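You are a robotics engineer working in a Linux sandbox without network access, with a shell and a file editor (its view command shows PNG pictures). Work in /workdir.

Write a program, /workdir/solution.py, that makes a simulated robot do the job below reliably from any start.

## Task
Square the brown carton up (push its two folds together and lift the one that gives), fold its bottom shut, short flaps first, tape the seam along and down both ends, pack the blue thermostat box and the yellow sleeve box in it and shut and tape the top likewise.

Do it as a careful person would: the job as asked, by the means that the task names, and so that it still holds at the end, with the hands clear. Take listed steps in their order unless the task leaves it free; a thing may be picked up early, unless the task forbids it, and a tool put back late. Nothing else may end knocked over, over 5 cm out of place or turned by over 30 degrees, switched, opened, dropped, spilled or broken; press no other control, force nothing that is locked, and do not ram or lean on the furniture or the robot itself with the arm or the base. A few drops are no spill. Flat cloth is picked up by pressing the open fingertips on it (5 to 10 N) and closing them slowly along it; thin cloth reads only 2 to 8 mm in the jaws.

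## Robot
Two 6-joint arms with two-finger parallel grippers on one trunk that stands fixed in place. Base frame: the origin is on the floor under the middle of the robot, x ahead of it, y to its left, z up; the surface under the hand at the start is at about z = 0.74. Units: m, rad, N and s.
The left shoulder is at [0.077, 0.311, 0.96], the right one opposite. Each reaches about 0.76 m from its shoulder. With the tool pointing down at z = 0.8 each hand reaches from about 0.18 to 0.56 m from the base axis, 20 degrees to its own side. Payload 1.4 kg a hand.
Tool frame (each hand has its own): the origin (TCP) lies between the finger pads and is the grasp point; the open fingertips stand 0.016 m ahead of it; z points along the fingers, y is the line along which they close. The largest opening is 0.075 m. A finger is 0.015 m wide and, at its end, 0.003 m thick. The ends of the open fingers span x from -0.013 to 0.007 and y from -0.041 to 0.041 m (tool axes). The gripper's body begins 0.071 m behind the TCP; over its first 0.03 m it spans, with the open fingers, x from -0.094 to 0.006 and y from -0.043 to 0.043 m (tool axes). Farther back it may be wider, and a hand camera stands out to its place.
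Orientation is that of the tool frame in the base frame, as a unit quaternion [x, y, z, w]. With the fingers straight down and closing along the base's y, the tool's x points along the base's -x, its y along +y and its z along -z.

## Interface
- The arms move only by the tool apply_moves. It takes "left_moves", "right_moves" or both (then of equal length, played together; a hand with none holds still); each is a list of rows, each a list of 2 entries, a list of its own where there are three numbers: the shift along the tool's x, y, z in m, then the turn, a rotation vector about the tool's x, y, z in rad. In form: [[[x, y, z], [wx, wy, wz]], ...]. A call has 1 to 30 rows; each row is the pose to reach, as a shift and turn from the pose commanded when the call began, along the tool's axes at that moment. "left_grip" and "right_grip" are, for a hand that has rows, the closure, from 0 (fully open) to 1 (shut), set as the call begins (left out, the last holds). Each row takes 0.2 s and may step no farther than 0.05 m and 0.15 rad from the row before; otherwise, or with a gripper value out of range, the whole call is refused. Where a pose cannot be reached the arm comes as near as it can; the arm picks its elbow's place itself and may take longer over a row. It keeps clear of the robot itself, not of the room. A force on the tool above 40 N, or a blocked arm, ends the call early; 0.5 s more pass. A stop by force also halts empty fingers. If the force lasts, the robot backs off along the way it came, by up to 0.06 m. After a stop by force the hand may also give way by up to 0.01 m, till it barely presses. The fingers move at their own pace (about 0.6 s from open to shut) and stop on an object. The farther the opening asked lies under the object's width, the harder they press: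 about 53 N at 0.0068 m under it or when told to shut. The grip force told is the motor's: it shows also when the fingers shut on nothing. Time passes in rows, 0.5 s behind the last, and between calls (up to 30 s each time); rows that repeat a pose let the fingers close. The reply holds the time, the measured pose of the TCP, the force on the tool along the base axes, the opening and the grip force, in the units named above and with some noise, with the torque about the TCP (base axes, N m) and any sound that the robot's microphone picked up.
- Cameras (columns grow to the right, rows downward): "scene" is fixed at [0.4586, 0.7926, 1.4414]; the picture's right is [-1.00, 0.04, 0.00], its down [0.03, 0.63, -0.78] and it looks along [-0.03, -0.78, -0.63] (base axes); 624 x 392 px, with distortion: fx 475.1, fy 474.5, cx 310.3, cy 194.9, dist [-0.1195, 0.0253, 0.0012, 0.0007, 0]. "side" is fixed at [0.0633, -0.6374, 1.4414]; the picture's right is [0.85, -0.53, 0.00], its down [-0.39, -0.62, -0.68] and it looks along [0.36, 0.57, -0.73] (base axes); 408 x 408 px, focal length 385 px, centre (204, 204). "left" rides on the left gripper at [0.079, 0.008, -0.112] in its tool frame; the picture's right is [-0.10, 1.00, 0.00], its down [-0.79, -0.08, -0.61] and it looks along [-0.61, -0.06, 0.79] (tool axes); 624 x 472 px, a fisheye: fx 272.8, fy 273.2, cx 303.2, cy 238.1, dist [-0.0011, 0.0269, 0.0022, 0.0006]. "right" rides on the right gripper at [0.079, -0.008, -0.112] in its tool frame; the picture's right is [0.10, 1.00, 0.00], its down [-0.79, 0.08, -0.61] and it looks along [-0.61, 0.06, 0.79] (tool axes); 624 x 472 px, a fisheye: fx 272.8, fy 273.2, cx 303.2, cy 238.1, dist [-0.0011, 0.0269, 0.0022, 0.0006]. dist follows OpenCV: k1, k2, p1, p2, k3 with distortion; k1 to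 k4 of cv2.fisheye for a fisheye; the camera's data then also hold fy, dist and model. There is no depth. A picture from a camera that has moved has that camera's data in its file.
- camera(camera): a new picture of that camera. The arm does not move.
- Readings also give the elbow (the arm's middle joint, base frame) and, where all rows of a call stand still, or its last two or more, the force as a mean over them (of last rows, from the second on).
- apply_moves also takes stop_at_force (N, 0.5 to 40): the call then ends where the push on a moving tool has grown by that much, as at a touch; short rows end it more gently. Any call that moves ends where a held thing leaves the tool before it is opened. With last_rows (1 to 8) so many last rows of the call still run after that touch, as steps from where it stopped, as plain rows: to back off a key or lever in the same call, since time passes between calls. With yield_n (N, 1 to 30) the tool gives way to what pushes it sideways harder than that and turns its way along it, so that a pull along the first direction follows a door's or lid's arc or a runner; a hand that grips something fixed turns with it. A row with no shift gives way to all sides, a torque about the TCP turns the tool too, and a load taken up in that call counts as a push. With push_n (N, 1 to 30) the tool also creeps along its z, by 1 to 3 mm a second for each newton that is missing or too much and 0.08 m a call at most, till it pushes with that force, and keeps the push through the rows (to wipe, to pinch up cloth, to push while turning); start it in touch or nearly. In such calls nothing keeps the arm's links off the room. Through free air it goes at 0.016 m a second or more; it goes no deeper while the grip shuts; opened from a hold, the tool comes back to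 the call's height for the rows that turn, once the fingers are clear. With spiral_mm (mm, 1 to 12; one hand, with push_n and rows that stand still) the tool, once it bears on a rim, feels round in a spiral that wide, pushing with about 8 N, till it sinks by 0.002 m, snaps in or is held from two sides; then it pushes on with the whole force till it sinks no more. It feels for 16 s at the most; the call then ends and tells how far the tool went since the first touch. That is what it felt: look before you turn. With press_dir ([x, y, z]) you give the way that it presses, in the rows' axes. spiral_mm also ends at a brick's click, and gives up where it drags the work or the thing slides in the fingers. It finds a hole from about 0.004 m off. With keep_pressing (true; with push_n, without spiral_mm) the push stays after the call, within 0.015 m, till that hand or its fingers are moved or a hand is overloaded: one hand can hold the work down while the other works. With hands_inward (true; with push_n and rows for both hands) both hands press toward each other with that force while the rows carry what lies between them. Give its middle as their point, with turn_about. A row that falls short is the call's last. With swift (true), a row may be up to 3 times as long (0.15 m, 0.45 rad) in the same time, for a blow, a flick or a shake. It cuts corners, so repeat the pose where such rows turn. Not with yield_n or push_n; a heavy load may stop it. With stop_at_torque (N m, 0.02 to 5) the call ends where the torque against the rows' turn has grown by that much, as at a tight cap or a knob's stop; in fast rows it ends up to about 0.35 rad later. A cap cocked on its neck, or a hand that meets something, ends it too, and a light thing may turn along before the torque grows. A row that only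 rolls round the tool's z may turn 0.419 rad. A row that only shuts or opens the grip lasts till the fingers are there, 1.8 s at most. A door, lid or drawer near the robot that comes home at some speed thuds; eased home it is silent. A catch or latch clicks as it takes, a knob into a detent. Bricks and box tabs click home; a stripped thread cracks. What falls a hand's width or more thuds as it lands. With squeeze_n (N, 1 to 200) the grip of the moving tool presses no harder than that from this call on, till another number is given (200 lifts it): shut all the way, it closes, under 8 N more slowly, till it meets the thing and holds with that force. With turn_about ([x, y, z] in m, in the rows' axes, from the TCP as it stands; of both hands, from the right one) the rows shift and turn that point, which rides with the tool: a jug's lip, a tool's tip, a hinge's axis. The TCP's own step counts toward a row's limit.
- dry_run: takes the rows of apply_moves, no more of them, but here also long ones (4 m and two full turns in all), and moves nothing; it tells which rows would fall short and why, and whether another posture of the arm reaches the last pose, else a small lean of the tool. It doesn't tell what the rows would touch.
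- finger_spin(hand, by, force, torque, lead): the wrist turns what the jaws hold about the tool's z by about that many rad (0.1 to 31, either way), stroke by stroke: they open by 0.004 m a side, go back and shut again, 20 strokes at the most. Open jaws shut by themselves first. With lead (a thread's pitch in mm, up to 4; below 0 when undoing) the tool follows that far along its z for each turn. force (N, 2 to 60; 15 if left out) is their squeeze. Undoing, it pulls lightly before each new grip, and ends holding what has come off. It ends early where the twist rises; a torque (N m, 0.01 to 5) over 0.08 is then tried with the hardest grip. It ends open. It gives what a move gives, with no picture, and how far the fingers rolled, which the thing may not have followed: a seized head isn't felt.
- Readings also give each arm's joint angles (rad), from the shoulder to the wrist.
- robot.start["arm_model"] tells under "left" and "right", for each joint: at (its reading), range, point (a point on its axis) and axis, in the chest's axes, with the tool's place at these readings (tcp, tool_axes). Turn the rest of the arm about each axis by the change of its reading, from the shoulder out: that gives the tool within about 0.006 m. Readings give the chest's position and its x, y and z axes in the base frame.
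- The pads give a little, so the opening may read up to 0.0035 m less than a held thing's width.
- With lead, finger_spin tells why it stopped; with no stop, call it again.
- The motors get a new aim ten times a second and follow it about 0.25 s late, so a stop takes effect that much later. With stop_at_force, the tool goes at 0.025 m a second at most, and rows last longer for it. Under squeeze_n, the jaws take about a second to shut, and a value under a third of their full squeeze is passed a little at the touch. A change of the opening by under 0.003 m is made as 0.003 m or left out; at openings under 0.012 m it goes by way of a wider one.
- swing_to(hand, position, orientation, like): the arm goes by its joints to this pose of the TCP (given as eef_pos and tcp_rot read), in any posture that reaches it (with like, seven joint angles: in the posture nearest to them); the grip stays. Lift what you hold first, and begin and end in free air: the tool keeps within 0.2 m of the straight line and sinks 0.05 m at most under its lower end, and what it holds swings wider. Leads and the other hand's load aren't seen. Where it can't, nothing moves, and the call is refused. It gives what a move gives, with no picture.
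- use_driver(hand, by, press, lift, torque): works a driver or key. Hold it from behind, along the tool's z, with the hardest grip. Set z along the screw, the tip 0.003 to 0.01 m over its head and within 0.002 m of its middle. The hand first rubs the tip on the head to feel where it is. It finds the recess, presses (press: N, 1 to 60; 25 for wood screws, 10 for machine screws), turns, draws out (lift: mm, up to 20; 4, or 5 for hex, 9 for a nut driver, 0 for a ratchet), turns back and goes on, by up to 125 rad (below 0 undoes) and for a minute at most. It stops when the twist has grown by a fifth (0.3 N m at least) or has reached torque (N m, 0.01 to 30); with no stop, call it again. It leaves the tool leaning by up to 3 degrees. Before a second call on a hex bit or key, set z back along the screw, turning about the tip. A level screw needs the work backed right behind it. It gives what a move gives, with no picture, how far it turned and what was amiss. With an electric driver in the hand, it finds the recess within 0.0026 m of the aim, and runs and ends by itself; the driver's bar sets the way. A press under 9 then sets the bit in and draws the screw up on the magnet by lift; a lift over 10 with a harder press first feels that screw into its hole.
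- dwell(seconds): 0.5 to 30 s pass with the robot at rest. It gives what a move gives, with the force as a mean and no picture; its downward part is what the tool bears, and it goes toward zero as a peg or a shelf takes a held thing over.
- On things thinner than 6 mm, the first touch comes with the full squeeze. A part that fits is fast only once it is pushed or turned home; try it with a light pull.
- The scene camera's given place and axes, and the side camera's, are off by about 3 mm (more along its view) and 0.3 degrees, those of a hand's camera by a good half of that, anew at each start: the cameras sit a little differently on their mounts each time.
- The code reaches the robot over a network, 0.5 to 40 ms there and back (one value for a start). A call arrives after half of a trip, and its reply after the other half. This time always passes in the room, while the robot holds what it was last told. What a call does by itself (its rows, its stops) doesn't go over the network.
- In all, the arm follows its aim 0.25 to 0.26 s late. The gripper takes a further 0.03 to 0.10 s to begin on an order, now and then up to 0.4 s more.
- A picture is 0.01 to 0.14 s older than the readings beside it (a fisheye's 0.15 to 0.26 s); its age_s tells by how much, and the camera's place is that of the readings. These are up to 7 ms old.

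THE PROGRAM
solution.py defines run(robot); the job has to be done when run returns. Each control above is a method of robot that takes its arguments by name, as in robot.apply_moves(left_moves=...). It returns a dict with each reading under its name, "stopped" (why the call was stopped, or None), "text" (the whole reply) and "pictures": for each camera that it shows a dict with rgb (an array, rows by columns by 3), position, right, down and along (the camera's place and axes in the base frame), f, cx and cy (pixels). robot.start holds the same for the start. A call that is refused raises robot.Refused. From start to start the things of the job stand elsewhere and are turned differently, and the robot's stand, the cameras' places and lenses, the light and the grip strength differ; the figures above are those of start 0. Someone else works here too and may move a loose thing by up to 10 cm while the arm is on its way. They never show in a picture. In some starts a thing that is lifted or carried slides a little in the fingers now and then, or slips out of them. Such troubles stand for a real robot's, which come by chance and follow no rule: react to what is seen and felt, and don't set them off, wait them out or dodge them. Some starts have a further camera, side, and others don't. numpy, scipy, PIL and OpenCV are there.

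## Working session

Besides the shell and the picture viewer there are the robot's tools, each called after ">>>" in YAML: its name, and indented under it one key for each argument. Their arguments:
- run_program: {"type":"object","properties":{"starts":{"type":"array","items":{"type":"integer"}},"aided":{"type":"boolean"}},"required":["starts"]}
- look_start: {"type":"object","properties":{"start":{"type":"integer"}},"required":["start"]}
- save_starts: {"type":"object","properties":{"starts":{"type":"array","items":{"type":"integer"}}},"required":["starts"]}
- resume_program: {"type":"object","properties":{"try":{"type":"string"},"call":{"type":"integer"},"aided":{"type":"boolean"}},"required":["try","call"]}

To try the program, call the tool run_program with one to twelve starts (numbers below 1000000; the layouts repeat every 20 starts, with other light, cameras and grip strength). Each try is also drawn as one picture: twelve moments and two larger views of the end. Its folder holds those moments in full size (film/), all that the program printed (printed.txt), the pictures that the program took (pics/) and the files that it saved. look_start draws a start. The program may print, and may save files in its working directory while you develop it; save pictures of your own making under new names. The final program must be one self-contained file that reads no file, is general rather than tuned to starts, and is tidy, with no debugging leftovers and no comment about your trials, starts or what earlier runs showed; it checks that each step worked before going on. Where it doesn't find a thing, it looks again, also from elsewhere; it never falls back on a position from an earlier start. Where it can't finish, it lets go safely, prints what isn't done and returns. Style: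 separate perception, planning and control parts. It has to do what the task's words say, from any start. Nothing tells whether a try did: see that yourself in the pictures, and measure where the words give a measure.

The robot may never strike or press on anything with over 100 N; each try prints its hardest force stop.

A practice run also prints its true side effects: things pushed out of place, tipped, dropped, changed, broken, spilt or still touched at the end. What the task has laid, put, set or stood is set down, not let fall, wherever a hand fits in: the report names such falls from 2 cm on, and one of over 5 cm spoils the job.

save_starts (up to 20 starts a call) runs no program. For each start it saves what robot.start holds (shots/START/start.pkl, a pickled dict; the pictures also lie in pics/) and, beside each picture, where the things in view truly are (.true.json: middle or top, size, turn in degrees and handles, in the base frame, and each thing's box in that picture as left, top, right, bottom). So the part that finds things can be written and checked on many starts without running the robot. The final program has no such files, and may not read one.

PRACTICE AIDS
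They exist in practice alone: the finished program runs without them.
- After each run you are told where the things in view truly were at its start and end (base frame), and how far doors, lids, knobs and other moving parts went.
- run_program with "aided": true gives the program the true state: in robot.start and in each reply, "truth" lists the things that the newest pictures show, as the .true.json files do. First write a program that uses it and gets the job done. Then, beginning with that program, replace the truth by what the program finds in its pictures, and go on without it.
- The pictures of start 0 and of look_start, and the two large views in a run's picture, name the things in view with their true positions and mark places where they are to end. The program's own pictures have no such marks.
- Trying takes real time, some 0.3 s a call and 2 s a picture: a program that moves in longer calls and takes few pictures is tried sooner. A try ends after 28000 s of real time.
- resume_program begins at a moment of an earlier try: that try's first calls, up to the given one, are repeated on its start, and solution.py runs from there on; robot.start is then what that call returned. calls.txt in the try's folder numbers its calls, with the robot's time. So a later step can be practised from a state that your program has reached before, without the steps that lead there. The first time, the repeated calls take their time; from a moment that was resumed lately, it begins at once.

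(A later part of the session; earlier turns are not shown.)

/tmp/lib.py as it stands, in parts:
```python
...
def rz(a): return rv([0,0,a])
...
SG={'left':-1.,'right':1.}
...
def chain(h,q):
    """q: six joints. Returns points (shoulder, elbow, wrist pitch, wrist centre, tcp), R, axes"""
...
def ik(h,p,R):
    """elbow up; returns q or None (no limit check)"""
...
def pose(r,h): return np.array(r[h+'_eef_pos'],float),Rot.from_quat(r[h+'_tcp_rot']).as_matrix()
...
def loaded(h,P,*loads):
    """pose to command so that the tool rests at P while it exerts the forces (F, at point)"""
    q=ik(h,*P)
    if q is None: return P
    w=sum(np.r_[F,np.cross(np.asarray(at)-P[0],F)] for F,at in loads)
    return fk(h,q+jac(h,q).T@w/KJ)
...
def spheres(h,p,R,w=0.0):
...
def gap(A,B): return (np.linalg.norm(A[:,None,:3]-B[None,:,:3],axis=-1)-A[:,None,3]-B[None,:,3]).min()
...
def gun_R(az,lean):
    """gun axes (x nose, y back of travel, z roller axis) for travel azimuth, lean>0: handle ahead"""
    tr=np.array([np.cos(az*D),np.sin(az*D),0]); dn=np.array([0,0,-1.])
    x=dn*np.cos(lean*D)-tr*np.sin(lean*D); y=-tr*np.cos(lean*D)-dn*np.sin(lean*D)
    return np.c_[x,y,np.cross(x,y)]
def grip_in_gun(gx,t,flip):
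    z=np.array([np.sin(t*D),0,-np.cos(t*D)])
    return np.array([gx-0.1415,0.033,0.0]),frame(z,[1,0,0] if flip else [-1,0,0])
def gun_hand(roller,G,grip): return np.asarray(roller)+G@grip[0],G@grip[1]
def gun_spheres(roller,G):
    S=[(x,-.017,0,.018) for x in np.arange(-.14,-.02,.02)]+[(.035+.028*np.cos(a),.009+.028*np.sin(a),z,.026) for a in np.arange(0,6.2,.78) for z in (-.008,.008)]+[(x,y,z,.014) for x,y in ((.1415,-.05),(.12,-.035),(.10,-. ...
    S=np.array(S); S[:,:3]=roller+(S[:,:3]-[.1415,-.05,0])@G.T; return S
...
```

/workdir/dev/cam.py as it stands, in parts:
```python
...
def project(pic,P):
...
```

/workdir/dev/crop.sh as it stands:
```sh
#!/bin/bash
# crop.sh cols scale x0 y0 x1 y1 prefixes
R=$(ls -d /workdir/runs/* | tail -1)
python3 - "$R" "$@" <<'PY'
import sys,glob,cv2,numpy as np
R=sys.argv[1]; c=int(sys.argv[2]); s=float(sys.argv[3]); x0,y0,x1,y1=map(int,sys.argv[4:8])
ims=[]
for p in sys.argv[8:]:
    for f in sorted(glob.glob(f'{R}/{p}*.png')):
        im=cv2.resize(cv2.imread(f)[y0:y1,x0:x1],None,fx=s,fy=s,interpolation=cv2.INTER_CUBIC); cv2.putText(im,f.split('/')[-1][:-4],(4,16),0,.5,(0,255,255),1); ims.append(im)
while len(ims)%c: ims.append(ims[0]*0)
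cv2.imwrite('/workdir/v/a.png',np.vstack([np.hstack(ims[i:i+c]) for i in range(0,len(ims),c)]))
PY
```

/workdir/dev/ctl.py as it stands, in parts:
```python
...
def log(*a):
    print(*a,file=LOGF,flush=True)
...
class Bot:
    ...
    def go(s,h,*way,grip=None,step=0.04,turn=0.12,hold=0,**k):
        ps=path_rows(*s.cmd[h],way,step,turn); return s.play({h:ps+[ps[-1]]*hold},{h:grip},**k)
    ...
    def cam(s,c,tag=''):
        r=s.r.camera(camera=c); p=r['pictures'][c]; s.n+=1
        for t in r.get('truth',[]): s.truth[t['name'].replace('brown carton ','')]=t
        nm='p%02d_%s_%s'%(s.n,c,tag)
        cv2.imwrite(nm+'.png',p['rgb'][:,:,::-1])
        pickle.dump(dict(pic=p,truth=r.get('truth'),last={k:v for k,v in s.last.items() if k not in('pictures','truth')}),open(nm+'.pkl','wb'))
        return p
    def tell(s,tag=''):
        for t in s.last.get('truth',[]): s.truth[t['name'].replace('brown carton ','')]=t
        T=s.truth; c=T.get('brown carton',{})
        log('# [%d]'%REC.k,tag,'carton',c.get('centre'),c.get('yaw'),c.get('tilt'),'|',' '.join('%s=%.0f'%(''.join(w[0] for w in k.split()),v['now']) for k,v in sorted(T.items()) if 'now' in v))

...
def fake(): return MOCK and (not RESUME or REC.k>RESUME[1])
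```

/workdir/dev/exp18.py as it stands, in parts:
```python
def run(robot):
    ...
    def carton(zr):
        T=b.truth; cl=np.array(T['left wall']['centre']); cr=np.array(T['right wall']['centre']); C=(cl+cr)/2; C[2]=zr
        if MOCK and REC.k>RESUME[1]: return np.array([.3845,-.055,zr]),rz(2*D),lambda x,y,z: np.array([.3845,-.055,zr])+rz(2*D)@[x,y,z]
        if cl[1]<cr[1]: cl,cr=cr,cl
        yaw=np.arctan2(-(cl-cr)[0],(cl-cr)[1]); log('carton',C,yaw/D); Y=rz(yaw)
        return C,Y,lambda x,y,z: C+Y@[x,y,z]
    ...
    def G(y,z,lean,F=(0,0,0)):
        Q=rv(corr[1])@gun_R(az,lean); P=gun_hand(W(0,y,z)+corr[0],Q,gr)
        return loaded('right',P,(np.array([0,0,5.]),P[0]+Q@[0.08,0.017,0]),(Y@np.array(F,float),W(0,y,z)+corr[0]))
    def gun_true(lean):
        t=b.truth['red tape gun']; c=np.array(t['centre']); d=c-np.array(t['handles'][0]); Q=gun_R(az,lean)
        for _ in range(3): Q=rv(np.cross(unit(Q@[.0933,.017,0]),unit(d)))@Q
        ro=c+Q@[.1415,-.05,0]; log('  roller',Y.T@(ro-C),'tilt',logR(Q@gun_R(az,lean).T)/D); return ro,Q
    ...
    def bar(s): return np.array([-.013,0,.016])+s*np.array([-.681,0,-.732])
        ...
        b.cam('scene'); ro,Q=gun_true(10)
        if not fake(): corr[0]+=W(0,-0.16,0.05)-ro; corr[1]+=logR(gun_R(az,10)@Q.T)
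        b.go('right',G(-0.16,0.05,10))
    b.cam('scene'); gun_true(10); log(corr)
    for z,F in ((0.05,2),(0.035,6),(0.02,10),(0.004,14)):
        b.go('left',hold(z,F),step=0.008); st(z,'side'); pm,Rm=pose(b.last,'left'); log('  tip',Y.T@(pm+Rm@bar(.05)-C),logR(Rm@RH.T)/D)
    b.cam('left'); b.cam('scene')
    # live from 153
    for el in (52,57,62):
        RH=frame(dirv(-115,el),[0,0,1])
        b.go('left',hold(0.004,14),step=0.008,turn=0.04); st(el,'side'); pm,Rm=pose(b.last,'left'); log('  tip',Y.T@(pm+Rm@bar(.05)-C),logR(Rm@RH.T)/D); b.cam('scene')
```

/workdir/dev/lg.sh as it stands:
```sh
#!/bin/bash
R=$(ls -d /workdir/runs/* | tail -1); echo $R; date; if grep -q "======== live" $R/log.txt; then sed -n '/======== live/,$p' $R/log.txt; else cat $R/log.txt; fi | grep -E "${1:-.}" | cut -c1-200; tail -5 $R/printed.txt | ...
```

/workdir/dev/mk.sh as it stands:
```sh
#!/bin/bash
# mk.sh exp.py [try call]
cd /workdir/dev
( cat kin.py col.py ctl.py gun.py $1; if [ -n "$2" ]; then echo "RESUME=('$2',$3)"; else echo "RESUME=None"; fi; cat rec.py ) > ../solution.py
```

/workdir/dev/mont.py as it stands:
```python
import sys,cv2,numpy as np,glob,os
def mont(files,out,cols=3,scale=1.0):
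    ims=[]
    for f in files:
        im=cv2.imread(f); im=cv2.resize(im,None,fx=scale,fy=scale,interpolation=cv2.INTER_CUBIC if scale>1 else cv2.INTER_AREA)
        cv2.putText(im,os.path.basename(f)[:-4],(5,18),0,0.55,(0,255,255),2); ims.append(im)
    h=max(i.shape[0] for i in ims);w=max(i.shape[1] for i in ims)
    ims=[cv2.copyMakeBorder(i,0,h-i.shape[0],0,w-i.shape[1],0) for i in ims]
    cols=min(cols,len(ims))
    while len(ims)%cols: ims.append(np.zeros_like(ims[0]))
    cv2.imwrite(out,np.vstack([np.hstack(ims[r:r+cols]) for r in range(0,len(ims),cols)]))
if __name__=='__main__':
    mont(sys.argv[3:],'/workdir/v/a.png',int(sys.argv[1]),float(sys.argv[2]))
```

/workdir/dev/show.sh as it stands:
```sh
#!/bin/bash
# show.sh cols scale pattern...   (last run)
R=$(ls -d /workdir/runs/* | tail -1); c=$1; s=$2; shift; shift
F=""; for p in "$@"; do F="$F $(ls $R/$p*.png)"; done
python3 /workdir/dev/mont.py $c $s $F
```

View /workdir/v/a.png

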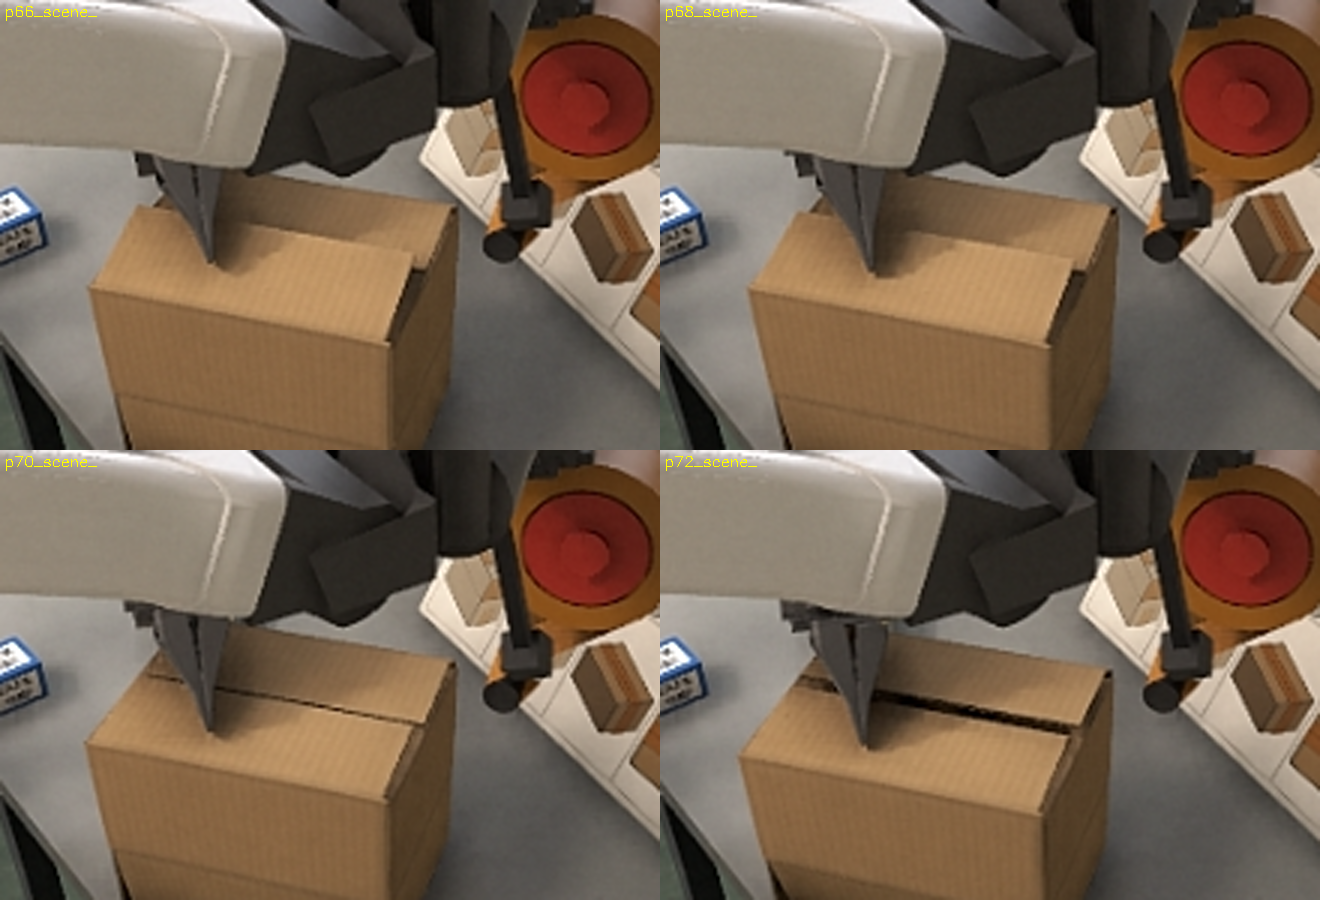

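```bash
cd /workdir/dev; sed 's/for el in (52,57,62)/for el in (52,57)/' exp18.py > exp19.py; cat >> exp19.py <<'E'
    # live from 159
    Ch,Yh=C,Y
    def hold(z,F,x=0,y=0.06,s=0.05):
        at=Ch+Yh@[x,y,z]; return loaded('left',(at-RH@bar(s),RH),(np.array([0,0,-F]),at))
    if not fake(): C,Y,W=carton(zr)
    b.go('right',G(-0.16,-0.045,10),G(-0.13,-0.045,10),step=0.02); b.cam('scene'); gun_true(10); b.cam('left')
    def tp(tag,lean):
        b.cam('scene',tag); gun_true(lean); b.tell(tag)
    b.go('right',G(-0.1195,-0.045,10),G(-0.1195,-0.045,10,(0,5,0)),step=0.005,hold=3); tp('wall',10)
    b.go('right',G(-0.1195,-0.005,10,(0,5,0)),step=0.005); tp('up',10)
    b.go('right',G(-0.1195,0.010,10,(0,3,0)),G(-0.113,0.024,10,(0,2,0)),G(-0.095,0.024,10),G(-0.09,0.015,10,(0,1,-4)),step=0.005); tp('down',10)
    b.go('right',G(-0.04,0.015,0,(0,1,-4)),G(-0.0,0.015,-10,(0,1,-4)),step=0.008); tp('top',-10); b.cam('left')
    b.go('left',hold(0.004,0),hold(0.025,0),hold(0.025,0,0.05,0.065,0),hold(0.004,0,0.05,0.065,0),hold(0.004,10,0.05,0.065,0),step=0.015); tp('keep',-10); b.cam('left')
    b.go('right',G(0.05,0.015,15,(0,0,-4)),G(0.095,0.015,42,(0,0,-4)),step=0.008,turn=0.05); tp('end',42); b.cam('left')
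    b.go('right',G(0.105,0.015,42,(0,0,-3)),G(0.116,0.014,42),G(0.124,0.006,42),G(0.122,-0.005,42),step=0.004); tp('round',42); b.cam('side')
    b.go('right',G(0.1195,-0.008,42,(0,-4,0)),step=0.004); tp('wall',42)
    b.go('right',G(0.1195,-0.05,42,(0,-4,0)),step=0.005); tp('down',42); b.cam('side')
    for y,z,l in ((0.125,-0.06,42),(0.135,-0.065,42),(0.15,-0.065,42),(0.17,-0.06,42),(0.17,0.02,42)):
        b.go('right',G(y,z,l),step=0.008,turn=0.06); tp('away',l); b.cam('side')
E
./mk.sh exp19.py 035_start19 159; python3 mock.py 19 | sed -n '/live/,$p' | grep -v -E "roller|tip"
```

```text
======== live from call 159
carton [ 0.3975 -0.12    0.9165] 35.693119026223776
```

>>> resume_program:
  try: "035_start19"
  call: 159
  aided: true

```text
start 19: the program ran to its end; ended at 314 s after 42 calls; force stops 0; side effects: carton back bottom is still touched; tape gun is still touched; picture: runs/036_start19/film.png
truly, at the start (base frame, m): brown carton middle [0.4, -0.152, 0.742], turned -87.0 degrees; blue thermostat box middle [0.406, 0.105, 0.76], turned -89.0 degrees; brown carton inside top [0.356, -0.154, 0.818], turned -87.0 degrees; yellow sleeve box middle [0.52, 0.207, 0.76], turned -124.0 degrees; brown carton left bottom flap middle [0.314, -0.127, 0.748], turned to 0.0 degrees (shut 90.0, open 0.0); brown carton front bottom flap middle [0.312, -0.157, 0.742], turned to 0.0 degrees (shut 90.0, open 0.0); brown carton left wall middle [0.399, -0.122, 0.748], turned to 2.0 degrees (shut 90.0, open 0.0); brown carton back bottom flap middle [0.32, -0.306, 0.751], turned to 0.0 degrees (shut 90.0, open 0.0); brown carton left top flap middle [0.484, -0.118, 0.748], turned to 0.0 degrees (shut 90.0, open 0.0); brown carton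 back wall middle [0.408, -0.302, 0.751], turned to 178.0 degrees (shut 90.0, open 0.0); brown carton front top flap middle [0.489, -0.147, 0.742], turned to 0.0 degrees (shut 90.0, open 0.0); brown carton right bottom flap middle [0.325, -0.336, 0.744], turned to -0.0 degrees (shut 90.0, open 0.0); brown carton right wall middle [0.41, -0.332, 0.744], turned to 2.0 degrees (shut 90.0, open 0.0); brown carton back top flap middle [0.497, -0.297, 0.751], turned to 0.0 degrees (shut 90.0, open 0.0)
truly, at the end (base frame, m): brown carton middle [0.342, -0.169, 0.866], turned -51.0 degrees; blue thermostat box middle [0.28, 0.238, 0.76], turned 1.0 degrees; brown carton inside top [0.402, -0.121, 0.911], turned -51.0 degrees; yellow sleeve box middle [0.52, 0.207, 0.76], turned -124.0 degrees; brown carton left bottom flap middle [0.36, -0.07, 0.905], turned to 101.7 degrees (shut 90.0, open 0.0); red tape gun middle [0.264, 0.055, 1.036], turned -58.0 degrees; brown carton back bottom flap middle [0.437, -0.102, 0.917], turned to 90.6 degrees (shut 90.0, open 0.0); brown carton back wall middle [0.467, -0.078, 0.866], turned to 92.6 degrees (shut 90.0, open 0.0); brown carton left wall middle [0.338, -0.04, 0.866], turned to 87.4 degrees (shut 90.0, open 0.0); brown carton front bottom flap middle [0.372, -0.145, 0.917], turned to 90.6 degrees (shut 90.0, open 0.0); brown carton right bottom flap middle [0.449, -0.177, 0.905], turned to 102.1 degrees (shut 90.0, open 0.0); brown carton left top flap middle [0.337, -0.04, 0.782], turned to -1.0 degrees (shut 90.0, open 0.0); brown carton back top flap middle [0.468, -0.077, 0.778], turned to -2.2 degrees (shut 90.0, open 0.0); brown carton right wall middle [0.471, -0.207, 0.866], turned to 87.4 degrees (shut 90.0,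 open 0.0); brown carton front top flap middle [0.343, -0.169, 0.778], turned to 1.2 degrees (shut 90.0, open 0.0); brown carton right top flap middle [0.471, -0.207, 0.782], turned to 0.6 degrees (shut 90.0, open 0.0)
truly, parts that move: brown carton left bottom flap turns from 90 (shut) to 0 (open) degrees: 0 at the start, 0 to 101.7 on the way, 101.7 at the end; brown carton front bottom flap turns from 90 (shut) to 0 (open) degrees: 0 at the start, 0 to 90.6 on the way, 90.6 at the end; brown carton left wall turns from 90 (shut) to 0 (open) degrees: 2 at the start, 2 to 87.4 on the way, 87.4 at the end; brown carton back bottom flap turns from 90 (shut) to 0 (open) degrees: 0 at the start, 0 to 90.7 on the way, 90.6 at the end; brown carton left top flap turns from 90 (shut) to 0 (open) degrees: 0 at the start, -1 to 0 on the way, -1 at the end; brown carton back wall turns from 90 (shut) to 0 (open) degrees: 178 at the start, 92.6 to 178 on the way, 92.6 at the end; brown carton front top flap turns from 90 (shut) to 0 (open) degrees: 0 at the start, 0 to 8.5 on the way, 1.2 at the end; brown carton right bottom flap turns from 90 (shut) to 0 (open) degrees: -0 at the start, -0 to 102.1 on the way, 102.1 at the end
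```

```bash
cd /workdir/dev; ./lg.sh '^#|roller|TEXT|tip|LOW|carton' | cut -c1-170; ls ../runs/036_start19/p[7-9]*.png | xargs -n1 basename | tr '\n' ' '
```

```text
/workdir/runs/036_start19
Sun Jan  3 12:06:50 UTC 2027
carton [ 0.3975 -0.12    0.9165] 35.693119026223776
  roller [ 0.0015 -0.1291 -0.0473] tilt [0.4105 0.1752 0.0365]
   TEXT ['heard: rip']
  roller [ 0.0008 -0.1217 -0.0515] tilt [-0.1567  0.1747 -0.0864]
# [164] wall carton [0.333, -0.162, 0.866] -54.0 90 | bbf=90 btf=-2 bw=93 fbf=91 ftf=8 lbf=102 ltf=-1 lw=87 rbf=102 rtf=1 rw=87
   TEXT ['heard: rip']
  roller [-0.0006 -0.1219 -0.0115] tilt [-0.1567  0.1747 -0.0864]
# [166] up carton [0.333, -0.162, 0.866] -54.0 90 | bbf=90 btf=-2 bw=93 fbf=91 ftf=8 lbf=102 ltf=-1 lw=87 rbf=102 rtf=1 rw=87
   TEXT ['heard: rip']
  roller [ 0.0044 -0.0906  0.0134] tilt [ 0.4087 -0.956   0.3757]
# [168] down carton [0.333, -0.163, 0.866] -54.0 90 | bbf=91 btf=-3 bw=93 fbf=91 ftf=8 lbf=102 ltf=-1 lw=87 rbf=102 rtf=1 rw=87
   TEXT ['heard: rip']
  roller [ 0.0087 -0.0077  0.013 ] tilt [ 0.8676 -1.0148  0.0076]
# [170] top carton [0.333, -0.163, 0.866] -54.0 90 | bbf=91 btf=-3 bw=93 fbf=91 ftf=8 lbf=102 ltf=-1 lw=87 rbf=102 rtf=1 rw=87
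  roller [ 0.0062 -0.0047  0.0129] tilt [0.8677 0.1912 0.002 ]
# [173] keep carton [0.335, -0.161, 0.866] -54.0 90 | bbf=91 btf=-1 bw=93 fbf=91 ftf=7 lbf=102 ltf=-1 lw=87 rbf=102 rtf=1 rw=87
   TEXT ['heard: rip, rip, rip, rip']
   TEXT ['heard: rip']
  roller [-0.0058  0.0789  0.0143] tilt [-6.8955 -4.1942 -0.8273]
# [177] end carton [0.334, -0.162, 0.866] -54.0 90 | bbf=91 btf=-2 bw=93 fbf=91 ftf=8 lbf=102 ltf=-1 lw=87 rbf=102 rtf=1 rw=87
   TEXT ['the left forearm leant on something, up to 6 N', 'heard: rip']
  roller [ 0.0009  0.1208 -0.009 ] tilt [-3.4587 -3.1447  0.6777]
# [180] round carton [0.334, -0.162, 0.866] -54.0 90 | bbf=91 btf=-2 bw=93 fbf=91 ftf=7 lbf=102 ltf=-1 lw=87 rbf=102 rtf=1 rw=87
   TEXT ['heard: rip']
  roller [ 0.0018  0.1128 -0.0141] tilt [-4.2073 -3.4197  0.3986]
# [183] wall carton [0.342, -0.169, 0.866] -51.0 90 | bbf=91 btf=-2 bw=93 fbf=91 ftf=1 lbf=102 ltf=-1 lw=87 rbf=102 rtf=1 rw=87
   TEXT ['heard: rip']
  roller [ 0.0001  0.1136 -0.0546] tilt [-3.8874 -3.0901  0.2953]
# [185] down carton [0.342, -0.169, 0.866] -51.0 90 | bbf=91 btf=-2 bw=93 fbf=91 ftf=1 lbf=102 ltf=-1 lw=87 rbf=102 rtf=1 rw=87
  roller [ 0.0002  0.116  -0.0663] tilt [-4.2289 -3.0684  0.0134]
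# [188] away carton [0.342, -0.169, 0.866] -51.0 90 | bbf=91 btf=-2 bw=93 fbf=91 ftf=1 lbf=102 ltf=-1 lw=87 rbf=102 rtf=1 rw=87
  roller [ 0.0009  0.127  -0.0711] tilt [-4.2073 -3.4197  0.3986]
# [191] away carton [0.342, -0.169, 0.866] -51.0 90 | bbf=91 btf=-2 bw=93 fbf=91 ftf=1 lbf=102 ltf=-1 lw=87 rbf=102 rtf=1 rw=87
  roller [ 0.0006  0.142  -0.0681] tilt [-4.2073 -3.4197  0.3986]
# [194] away carton [0.342, -0.169, 0.866] -51.0 90 | bbf=91 btf=-2 bw=93 fbf=91 ftf=1 lbf=102 ltf=-1 lw=87 rbf=102 rtf=1 rw=87
  roller [-0.0001  0.1618 -0.0633] tilt [-4.2289 -3.0684  0.0134]
# [197] away carton [0.342, -0.169, 0.866] -51.0 90 | bbf=91 btf=-2 bw=93 fbf=91 ftf=1 lbf=102 ltf=-1 lw=87 rbf=102 rtf=1 rw=87
   TEXT ['the left upper arm leant on something, up to 11 N']
  roller [-0.0106  0.1267  0.0021] tilt [-13.5945  -8.4183  -1.4742]
# [200] away carton [0.342, -0.169, 0.866] -51.0 90 | bbf=91 btf=-2 bw=93 fbf=91 ftf=1 lbf=102 ltf=-1 lw=87 rbf=102 rtf=1 rw=87
p70_scene_.png p71_scene_.png p72_left_.png p73_scene_wall.png p74_scene_up.png p75_scene_down.png p76_scene_top.png p77_left_.png p78_scene_keep.png p79_left_.png p80_scene_end.png p81_left_.png p82_scene_round.png p83_side_.png p84_scene_wall.png p85_scene_down.png p86_side_.png p87_scene_away.png p88_side_.png p89_scene_away.png p90_side_.png p91_scene_away.png p92_side_.png p93_scene_away.png p94_side_.png p95_scene_away.png p96_side_.png 
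```

```bash
cd /workdir/dev; ./show.sh 3 1 p80 p82 p85 p83 p86 p96; python3 - <<'E'
import cv2
a=cv2.imread('/workdir/v/a.png'); print(a.shape)
E
```

```text
(816, 1872, 3)
```

View /workdir/v/a.png

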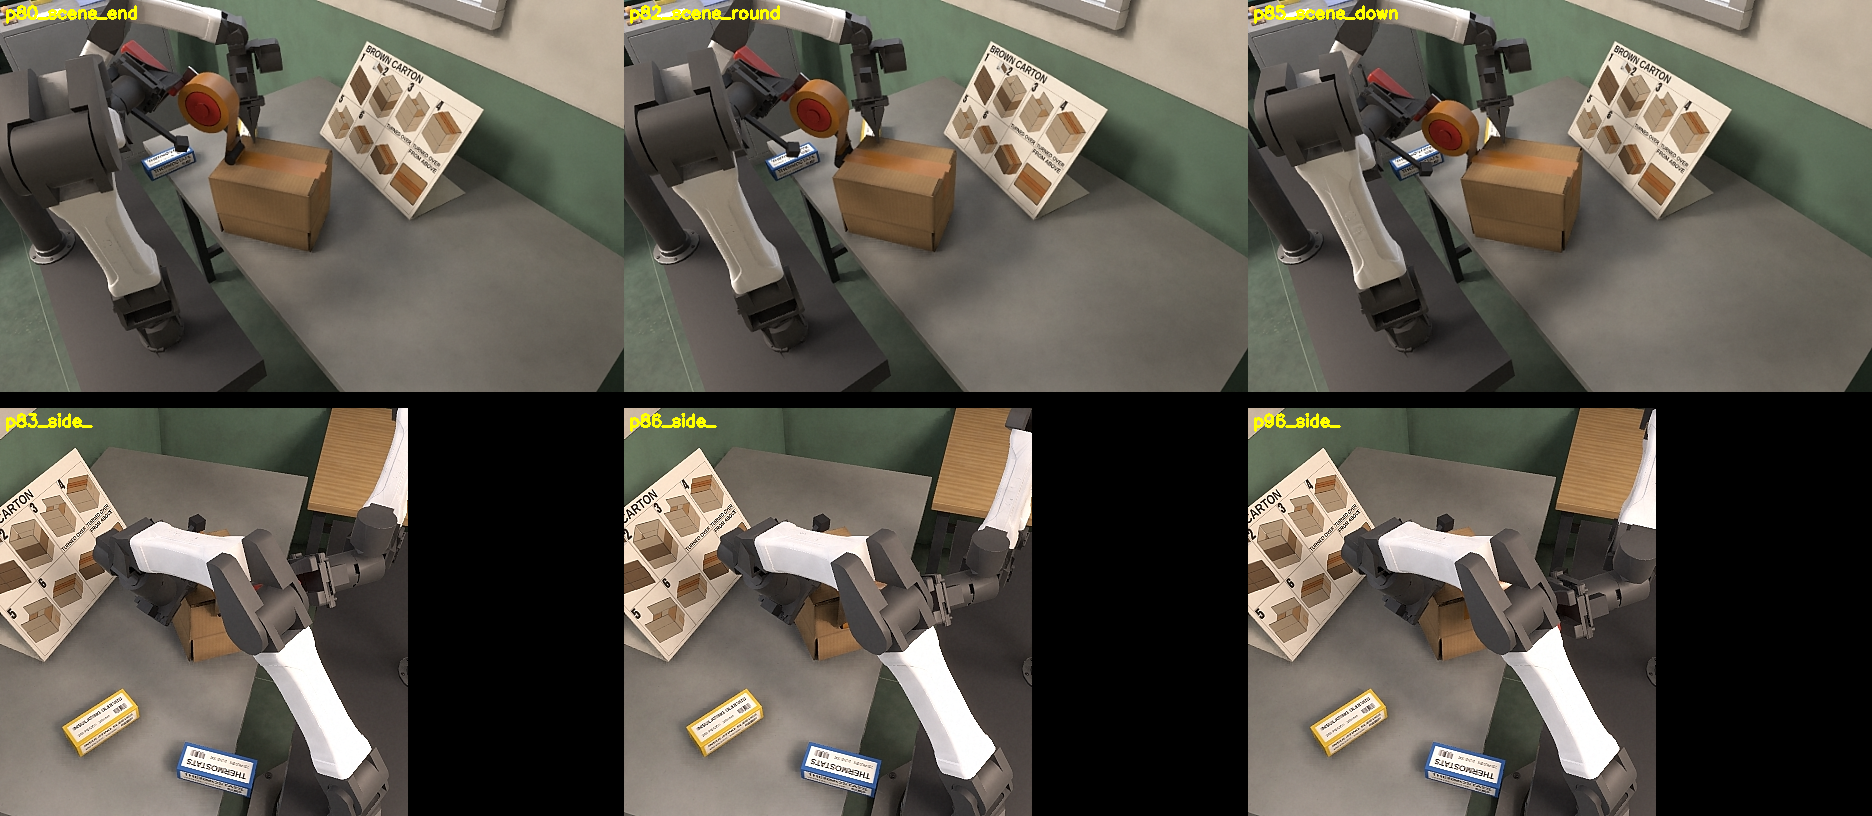

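```bash
cd /workdir/dev; grep -B3 -A3 snap ../runs/032_start19/log.txt | cut -c1-200; grep -E "^#|roller" ../runs/032_start19/log.txt | tail -18 | cut -c1-90; ls ../runs/036_start19/film; ./crop.sh 3 3 130 60 350 260 p85 p87 p89 p91 p93 p95
```

```text
======== live from call 187
 l [188] t=295.0 p [0.3092 0.2078 0.8744] err [ 1.  -0.5  2.9] [0.9 0.1 0.5] F [-0.5, 0.1, 2.4] w 0.0378
 r [189] t=296.9 p [0.3725 0.1979 1.0959] err [  1.    3.  -15.9] [ 1.2  0.3 -0.1] F [-2.0, -11.0, -4.8] w 0.0218
   TEXT ['heard: snap']
  roller [0.0076 0.1564 0.0046] tilt [-1.6521 -0.8475  1.0474]
# [190] away carton [0.308, -0.067, 0.866] -88.0 90 | bbf=90 btf=1 bw=92 fbf=91 ftf=0 lbf=105 ltf=-1 lw=88 rbf=102 rtf=1 rw=88
 r [192] t=298.5 p [0.3702 0.2164 1.1385] err [ -0.5   3.1 -13.9] [ 1.3  0.3 -0.2] F [-2.4, -14.4, -6.8] w 0.0218
  roller [ 0.0049  0.1223 -0.0149] tilt [-2.9831 -0.8732  1.0403]
# [180] down carton [0.309, -0.059, 0.866] -88.0 90 | bbf=90 btf=1 bw=92 fbf=91 ftf=0 lbf=
  roller [ 0.0048  0.1195 -0.0244] tilt [-2.49   -0.8567  1.0339]
# [183] down carton [0.309, -0.059, 0.866] -88.0 90 | bbf=90 btf=1 bw=92 fbf=91 ftf=0 lbf=
  roller [ 0.007   0.1177 -0.0407] tilt [-0.3313 -1.1873  1.5273]
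# [186] down carton [0.308, -0.062, 0.866] -88.0 90 | bbf=90 btf=1 bw=92 fbf=91 ftf=0 lbf=
  roller [0.0076 0.1564 0.0046] tilt [-1.6521 -0.8475  1.0474]
# [190] away carton [0.308, -0.067, 0.866] -88.0 90 | bbf=90 btf=1 bw=92 fbf=91 ftf=0 lbf=
  roller [0.0065 0.1765 0.0467] tilt [-1.6515 -1.2146  1.5226]
# [193] away carton [0.308, -0.067, 0.866] -88.0 90 | bbf=90 btf=1 bw=92 fbf=91 ftf=0 lbf=
  roller [0.0067 0.1645 0.0376] tilt [-2.3229 -2.2218  1.0255]
# [196] away carton [0.308, -0.067, 0.866] -88.0 90 | bbf=90 btf=1 bw=92 fbf=91 ftf=0 lbf=
  roller [0.0087 0.1626 0.0297] tilt [-0.8794 -1.8008  0.0101]
# [199] away carton [0.308, -0.067, 0.866] -88.0 90 | bbf=90 btf=1 bw=92 fbf=91 ftf=0 lbf=
  roller [0.0076 0.1596 0.0997] tilt [-0.8794 -1.8008  0.0101]
# [202] away carton [0.308, -0.067, 0.866] -88.0 90 | bbf=90 btf=1 bw=92 fbf=91 ftf=0 lbf=
  roller [0.0073 0.1981 0.1093] tilt [-0.586  -2.3829  0.8774]
# [205] away carton [0.308, -0.067, 0.866] -88.0 90 | bbf=90 btf=1 bw=92 fbf=91 ftf=0 lbf=
00_270s.png
01_276s.png
02_279s.png
03_286s.png
04_287s.png
05_300s.png
06_303s.png
07_307s.png
08_308s.png
09_310s.png
10_311s.png
11_314s.png
```

View /workdir/v/a.png

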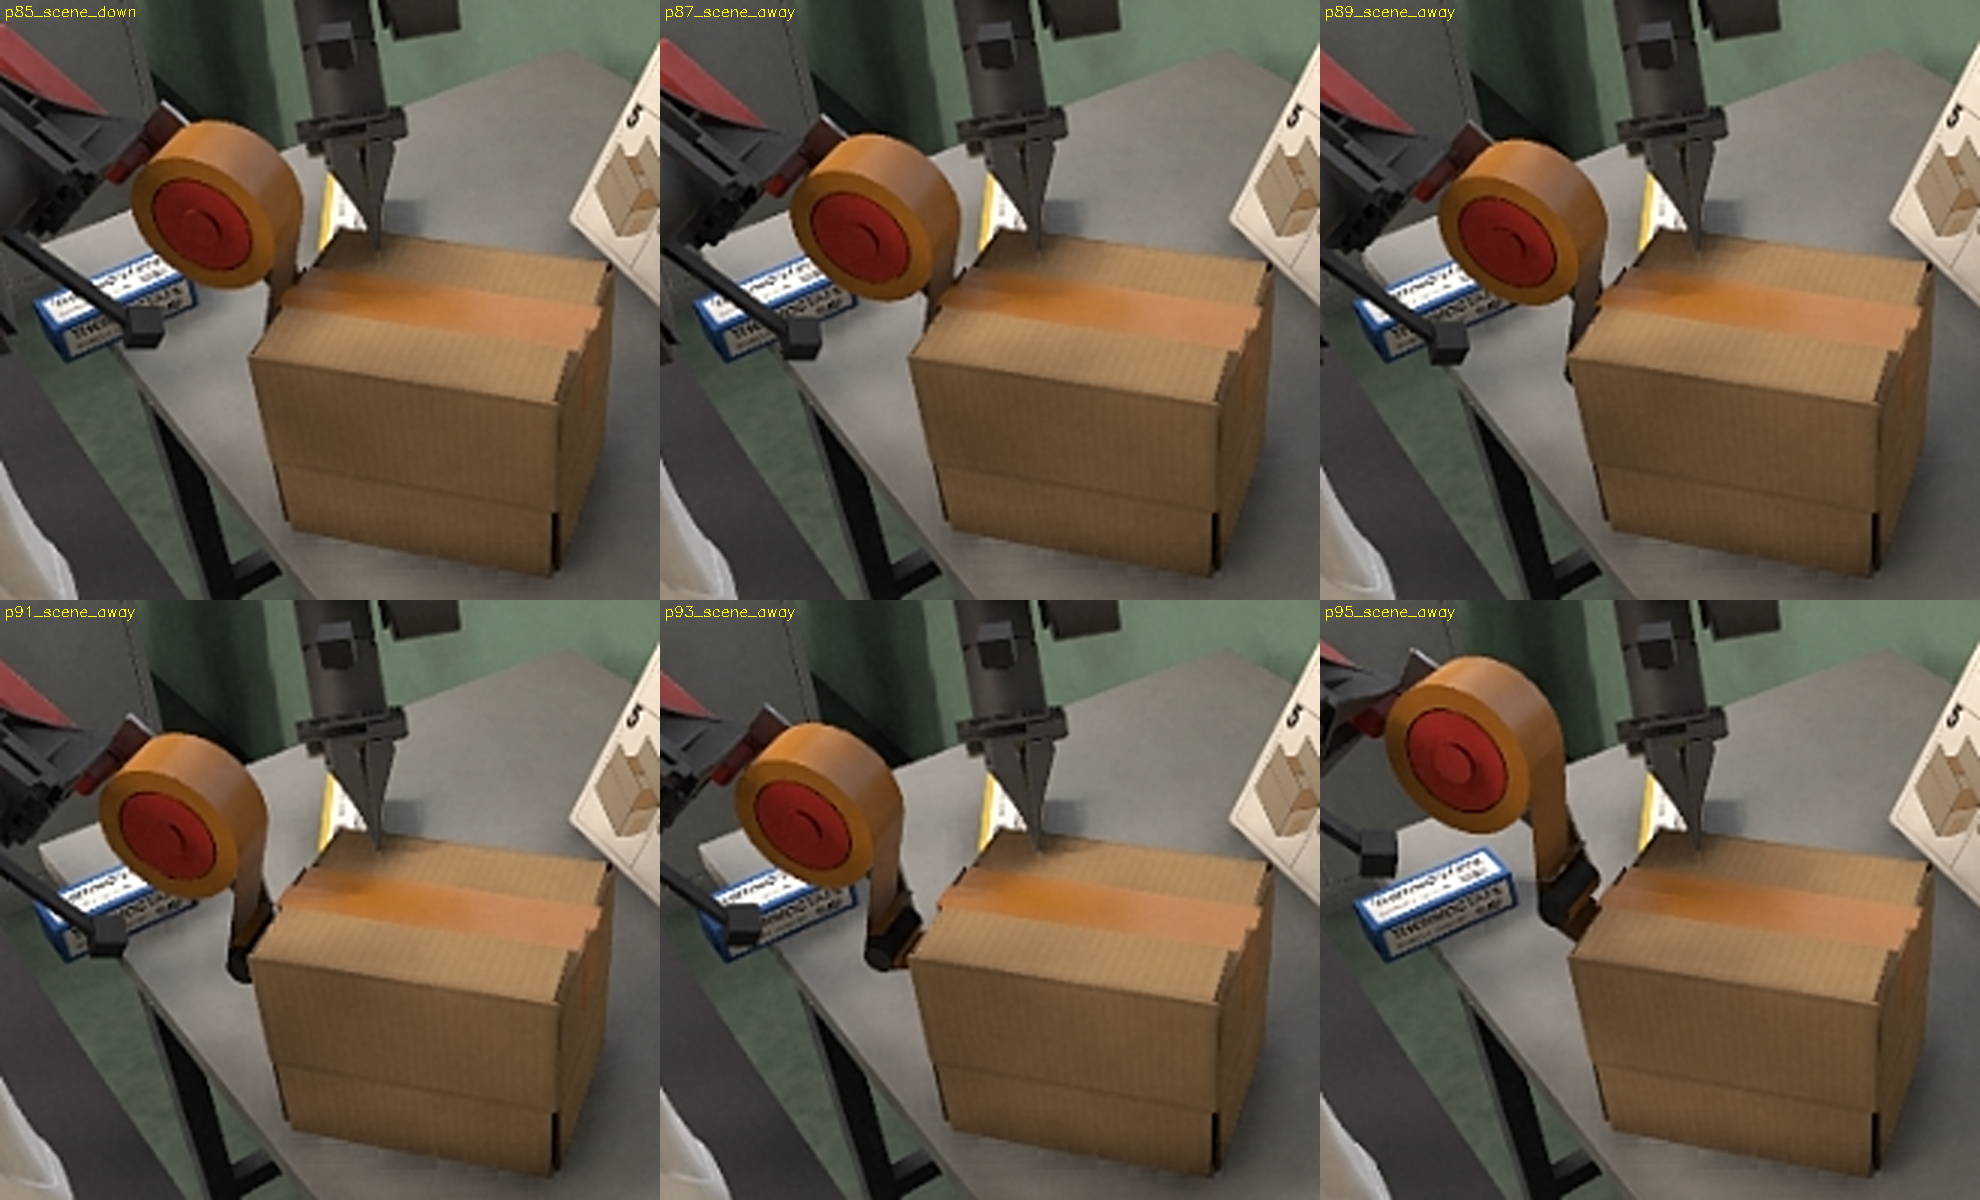

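```bash
cd /workdir/dev; head -n -2 exp19.py > exp20.py; cat >> exp20.py <<'E'
    # live from 186
    def seq(name,pts):
        for y,z,l,F in pts:
            r=b.go('right',G(y,z,l,(0,-F,0)),step=0.004,turn=0.04); log('@',name,y,z,l,F); tp(name,l)
            if 'snap' in r['text']: return True
    if not seq('tilt',[(.1195,-.05,l,4) for l in (36,30,24,18,12)]):
        seq('pull',[(.125,-.058,12,0),(.135,-.058,12,0),(.15,-.058,12,0)])
    seq('stick',[(.14,-.015,42,0),(.1195,-.01,42,4),(.1195,-.025,42,4)])
    seq('span',[(.118,-.025,42,0),(.118,-.045,42,0),(.118,-.062,42,0),(.122,-.062,42,0),(.128,-.058,42,0),(.135,-.05,42,0),(.15,-.03,42,0)])
E
./mk.sh exp20.py 036_start19 186; python3 mock.py 19 | sed -n '/live/,$p' | grep -v -E "roller|tip|@"; sed -n 186,188p ../runs/036_start19/calls.txt | cut -c1-100;  tail -3 exp19.py
```

```text
======== live from call 186

186 306.9 s camera
187 308.0 s apply_moves
188 308.0 s camera
    b.go('right',G(0.1195,-0.05,42,(0,-4,0)),step=0.005); tp('down',42); b.cam('side')
    for y,z,l in ((0.125,-0.06,42),(0.135,-0.065,42),(0.15,-0.065,42),(0.17,-0.06,42),(0.17,0.02,42)):
        b.go('right',G(y,z,l),step=0.008,turn=0.06); tp('away',l); b.cam('side')
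```

>>> resume_program:
  try: "036_start19"
  call: 186
  aided: true

```text
start 19: the program ran to its end; ended at 327 s after 22 calls; force stops 0; side effects: carton back bottom is still touched; tape gun is still touched; picture: runs/037_start19/film.png
truly, at the start (base frame, m): brown carton middle [0.4, -0.152, 0.742], turned -87.0 degrees; blue thermostat box middle [0.406, 0.105, 0.76], turned -89.0 degrees; brown carton inside top [0.356, -0.154, 0.818], turned -87.0 degrees; yellow sleeve box middle [0.52, 0.207, 0.76], turned -124.0 degrees; brown carton left bottom flap middle [0.314, -0.127, 0.748], turned to 0.0 degrees (shut 90.0, open 0.0); brown carton front bottom flap middle [0.312, -0.157, 0.742], turned to 0.0 degrees (shut 90.0, open 0.0); brown carton left wall middle [0.399, -0.122, 0.748], turned to 2.0 degrees (shut 90.0, open 0.0); brown carton back bottom flap middle [0.32, -0.306, 0.751], turned to 0.0 degrees (shut 90.0, open 0.0); brown carton left top flap middle [0.484, -0.118, 0.748], turned to 0.0 degrees (shut 90.0, open 0.0); brown carton back wall middle [0.408, -0.302, 0.751], turned to 178.0 degrees (shut 90.0, open 0.0); brown carton front top flap middle [0.489, -0.147, 0.742], turned to 0.0 degrees (shut 90.0, open 0.0); brown carton right bottom flap middle [0.325, -0.336, 0.744], turned to -0.0 degrees (shut 90.0, open 0.0); brown carton right wall middle [0.41, -0.332, 0.744], turned to 2.0 degrees (shut 90.0, open 0.0); brown carton back top flap middle [0.497, -0.297, 0.751], turned to 0.0 degrees (shut 90.0, open 0.0)
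truly, at the end (base frame, m): brown carton middle [0.343, -0.17, 0.866], turned -51.0 degrees; blue thermostat box middle [0.28, 0.238, 0.76], turned 1.0 degrees; brown carton inside top [0.403, -0.122, 0.911], turned -51.0 degrees; yellow sleeve box middle [0.52, 0.207, 0.76], turned -124.0 degrees; brown carton left bottom flap middle [0.36, -0.071, 0.905], turned to 101.7 degrees (shut 90.0, open 0.0); red tape gun middle [0.274, 0.053, 1.013], turned -54.0 degrees; brown carton back bottom flap middle [0.437, -0.103, 0.917], turned to 90.6 degrees (shut 90.0, open 0.0); brown carton back wall middle [0.467, -0.079, 0.866], turned to 92.6 degrees (shut 90.0, open 0.0); brown carton left wall middle [0.338, -0.041, 0.866], turned to 87.4 degrees (shut 90.0, open 0.0); brown carton front bottom flap middle [0.373, -0.146, 0.917], turned to 90.6 degrees (shut 90.0, open 0.0); brown carton right bottom flap middle [0.45, -0.177, 0.905], turned to 102.1 degrees (shut 90.0, open 0.0); brown carton left top flap middle [0.338, -0.04, 0.782], turned to -1.0 degrees (shut 90.0, open 0.0); brown carton back top flap middle [0.468, -0.078, 0.778], turned to -2.2 degrees (shut 90.0, open 0.0); brown carton right wall middle [0.472, -0.207, 0.866], turned to 87.4 degrees (shut 90.0, open 0.0); brown carton front top flap middle [0.344, -0.169, 0.778], turned to 1.2 degrees (shut 90.0, open 0.0); brown carton right top flap middle [0.471, -0.207, 0.782], turned to 0.6 degrees (shut 90.0, open 0.0)
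truly, parts that move: brown carton left bottom flap turns from 90 (shut) to 0 (open) degrees: 0 at the start, 0 to 101.7 on the way, 101.7 at the end; brown carton front bottom flap turns from 90 (shut) to 0 (open) degrees: 0 at the start, 0 to 90.6 on the way, 90.6 at the end; brown carton left wall turns from 90 (shut) to 0 (open) degrees: 2 at the start, 2 to 87.4 on the way, 87.4 at the end; brown carton back bottom flap turns from 90 (shut) to 0 (open) degrees: 0 at the start, 0 to 90.6 on the way, 90.6 at the end; brown carton left top flap turns from 90 (shut) to 0 (open) degrees: 0 at the start, -1 to 0 on the way, -1 at the end; brown carton back wall turns from 90 (shut) to 0 (open) degrees: 178 at the start, 92.6 to 178 on the way, 92.6 at the end; brown carton front top flap turns from 90 (shut) to 0 (open) degrees: 0 at the start, 0 to 8.5 on the way, 1.2 at the end; brown carton right bottom flap turns from 90 (shut) to 0 (open) degrees: -0 at the start, -0 to 102.1 on the way, 102.1 at the end
```

```bash
cd /workdir/dev; ./lg.sh '^#|roller|TEXT|@' | cut -c1-62 | tr '\n' ' ' | sed 's/# \[[0-9]*\] [a-z]* //g; s/| bbf[^@ ]*/\n/g; s/   */ /g' | cut -c1-6000 | sed 's/@/\n@/g'
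```

```text
/workdir/runs/037_start19 Sun Jan 3 12:11:30 UTC 2027 TEXT ['heard: snap'] 
@ tilt 0.1195 -0.05 36 4 roller [ 0.0017 0.1138 -0.0551] tilt [-3.742 -3.2791 0.48 carton [0.343, -0.17, 0.866] -51.0 90 
 bt 
@ stick 0.14 -0.015 42 0 roller [-0.0023 0.1346 -0.0201] tilt [-3.8382 -2.4175 -0.37 carton [0.343, -0.17, 0.866] -51.0 90 
 b TEXT ['heard: rip'] 
@ stick 0.1195 -0.01 42 4 roller [-0.0024 0.1118 -0.0133] tilt [-4.979 -3.3441 -0.26 carton [0.343, -0.17, 0.866] -51.0 90 
 b TEXT ['heard: rip'] 
@ stick 0.1195 -0.025 42 4 roller [ 0.001 0.1122 -0.0264] tilt [-4.6196 -3.7198 0.40 carton [0.343, -0.17, 0.866] -51.0 90 
 b 
@ span 0.118 -0.025 42 0 roller [ 0.0018 0.114 -0.0294] tilt [-3.8673 -3.4438 0.68 carton [0.343, -0.17, 0.866] -51.0 90 
 bt 
@ span 0.118 -0.045 42 0 roller [-0.0007 0.113 -0.0493] tilt [-4.2289 -3.0684 0.01 carton [0.343, -0.17, 0.866] -51.0 90 
 bt 
@ span 0.118 -0.062 42 0 roller [ 0.0001 0.1124 -0.0663] tilt [-4.2289 -3.0684 0.01 carton [0.343, -0.17, 0.866] -51.0 90 
 bt 
@ span 0.122 -0.062 42 0 roller [-0.0027 0.1128 -0.0682] tilt [-4.5885 -2.694 -0.65 carton [0.343, -0.17, 0.866] -51.0 90 
 bt 
@ span 0.128 -0.058 42 0 roller [ 0.0009 0.1228 -0.0642] tilt [-3.4765 -2.7915 0.29 carton [0.343, -0.17, 0.866] -51.0 90 
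 bt 
@ span 0.135 -0.05 42 0 roller [ 0.0018 0.1308 -0.0582] tilt [-3.4765 -2.7915 0.29 carton [0.343, -0.17, 0.866] -51.0 90 
 bt 
@ span 0.15 -0.03 42 0 roller [ 0.002 0.1422 -0.0361] tilt [-4.2073 -3.4197 0.39 carton [0.343, -0.17, 0.866] -51.0 90 
 bt 
```

```bash
cd /workdir/dev; cat > /tmp/s3.py <<'E'
exec(open('/tmp/lib.py').read())
import pickle
def bar(s): return np.array([-.013,0,.016])+s*np.array([-.681,0,-.732])
C=np.array([.3975,-.12,.9165]); Y=rz(35.7*D); gr=grip_in_gun(-0.062,0,True); az=125.7
r=pickle.load(open('/workdir/runs/036_start19/rec/0177.pkl','rb'))[2]
P=pose(r,'left'); s=spheres('left',*P); print(chain('left',ik('left',*P))[0], r['left_elbow'])
for y,z,l in [(0,.013,-10),(.025,.013,2),(.05,.013,15),(.065,.013,24),(.08,.013,33),(.079,.014,34),(.095,.013,42),(.12,0,42),(.12,-.05,42),(.127,.002,26),(.16,-.02,30)]:
    Q=gun_R(az,l); ro=C+Y@[0,y,z]; g=gun_spheres(ro,Q); Pr=gun_hand(ro,Q,gr); h=spheres('right',*Pr,.022)
    print(y,z,l,'gun-arm',round(gap(g,s[-17:]),3),'gun-hand',round(gap(g,s[:-17]),3),'hand-arm',round(gap(h,s),3),g[0,:3])
E
python3 /tmp/s3.py
```

```text
Traceback (most recent call last):
  File "/tmp/s3.py", line 6, in <module>
    P=pose(r,'left'); s=spheres('left',*P); print(chain('left',ik('left',*P))[0], r['left_elbow'])
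  File "<string>", line 48, in pose
KeyError: 'left_eef_pos'
```

```bash
cd /workdir/dev; sed -i 's/0177.pkl/0176.pkl/' /tmp/s3.py; python3 /tmp/s3.py
```

```text
[[ 0.0776  0.2905  0.96  ]
 [ 0.2439  0.2014  1.1447]
 [ 0.465   0.0828  1.1195]
 [ 0.4652  0.0827  1.0455]
 [ 0.4078 -0.0321  0.931 ]] [0.244, 0.201, 1.1442]
0 0.013 -10 gun-arm 0.175 gun-hand 0.049 hand-arm 0.114 [ 0.445  -0.1861  1.201 ]
0.025 0.013 2 gun-arm 0.146 gun-hand 0.03 hand-arm 0.071 [ 0.3964 -0.1185  1.212 ]
0.05 0.013 15 gun-arm 0.119 gun-hand 0.012 hand-arm 0.062 [ 0.3444 -0.0461  1.2099]
0.065 0.013 24 gun-arm 0.101 gun-hand 0.011 hand-arm 0.073 [0.3103 0.0013 1.2001]
0.08 0.013 33 gun-arm 0.075 gun-hand 0.01 hand-arm 0.085 [0.2775 0.047  1.1836]
0.079 0.014 34 gun-arm 0.073 gun-hand 0.01 hand-arm 0.084 [0.2755 0.0498 1.1823]
0.095 0.013 42 gun-arm 0.045 gun-hand 0.023 hand-arm 0.072 [0.2465 0.0902 1.1608]
0.12 0 42 gun-arm 0.032 gun-hand 0.043 hand-arm 0.066 [0.2319 0.1105 1.1478]
0.12 -0.05 42 gun-arm 0.041 gun-hand 0.043 hand-arm 0.086 [0.2319 0.1105 1.0978]
0.127 0.002 26 gun-arm 0.067 gun-hand 0.024 hand-arm 0.075 [0.2687 0.0593 1.186 ]
0.16 -0.02 30 gun-arm 0.037 gun-hand 0.048 hand-arm 0.064 [0.2387 0.101  1.1568]
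```

```bash
cd /workdir/dev; cat cam.py >> /tmp/lib.py; cat > /tmp/s4.py <<'E'
exec(open('/tmp/lib.py').read())
import pickle
ims=[]
for f in ('p82_scene_round','p83_side_','p56_right_','p52_side_'):
    d=pickle.load(open('/workdir/runs/036_start19/%s.pkl'%f,'rb')); pic=d['pic']; 
    if 'right' in f: continue
    k=2; im=cv2.resize(pic['rgb'][:,:,::-1],None,fx=k,fy=k,interpolation=cv2.INTER_CUBIC); im=(255*(im/255.)**0.7).astype(np.uint8)
    for h in SG:
        S=spheres(h,*pose(d['last'],h),d['last'][h+'_gripper_width'])
        for s in S[-32:]:
            uv=project(pic,s[:3])*k; dist=(s[:3]-pic['position'])@pic['along']
            cv2.circle(im,tuple(int(v) for v in uv),int(s[3]/dist*pic['f']*k),(0,255,0) if h=='left' else (0,0,255),1)
    ims.append(im[:784,:816])
cv2.imwrite('/workdir/v/a.png',np.hstack(ims))
E
python3 /tmp/s4.py
```

```text
(no output)
```

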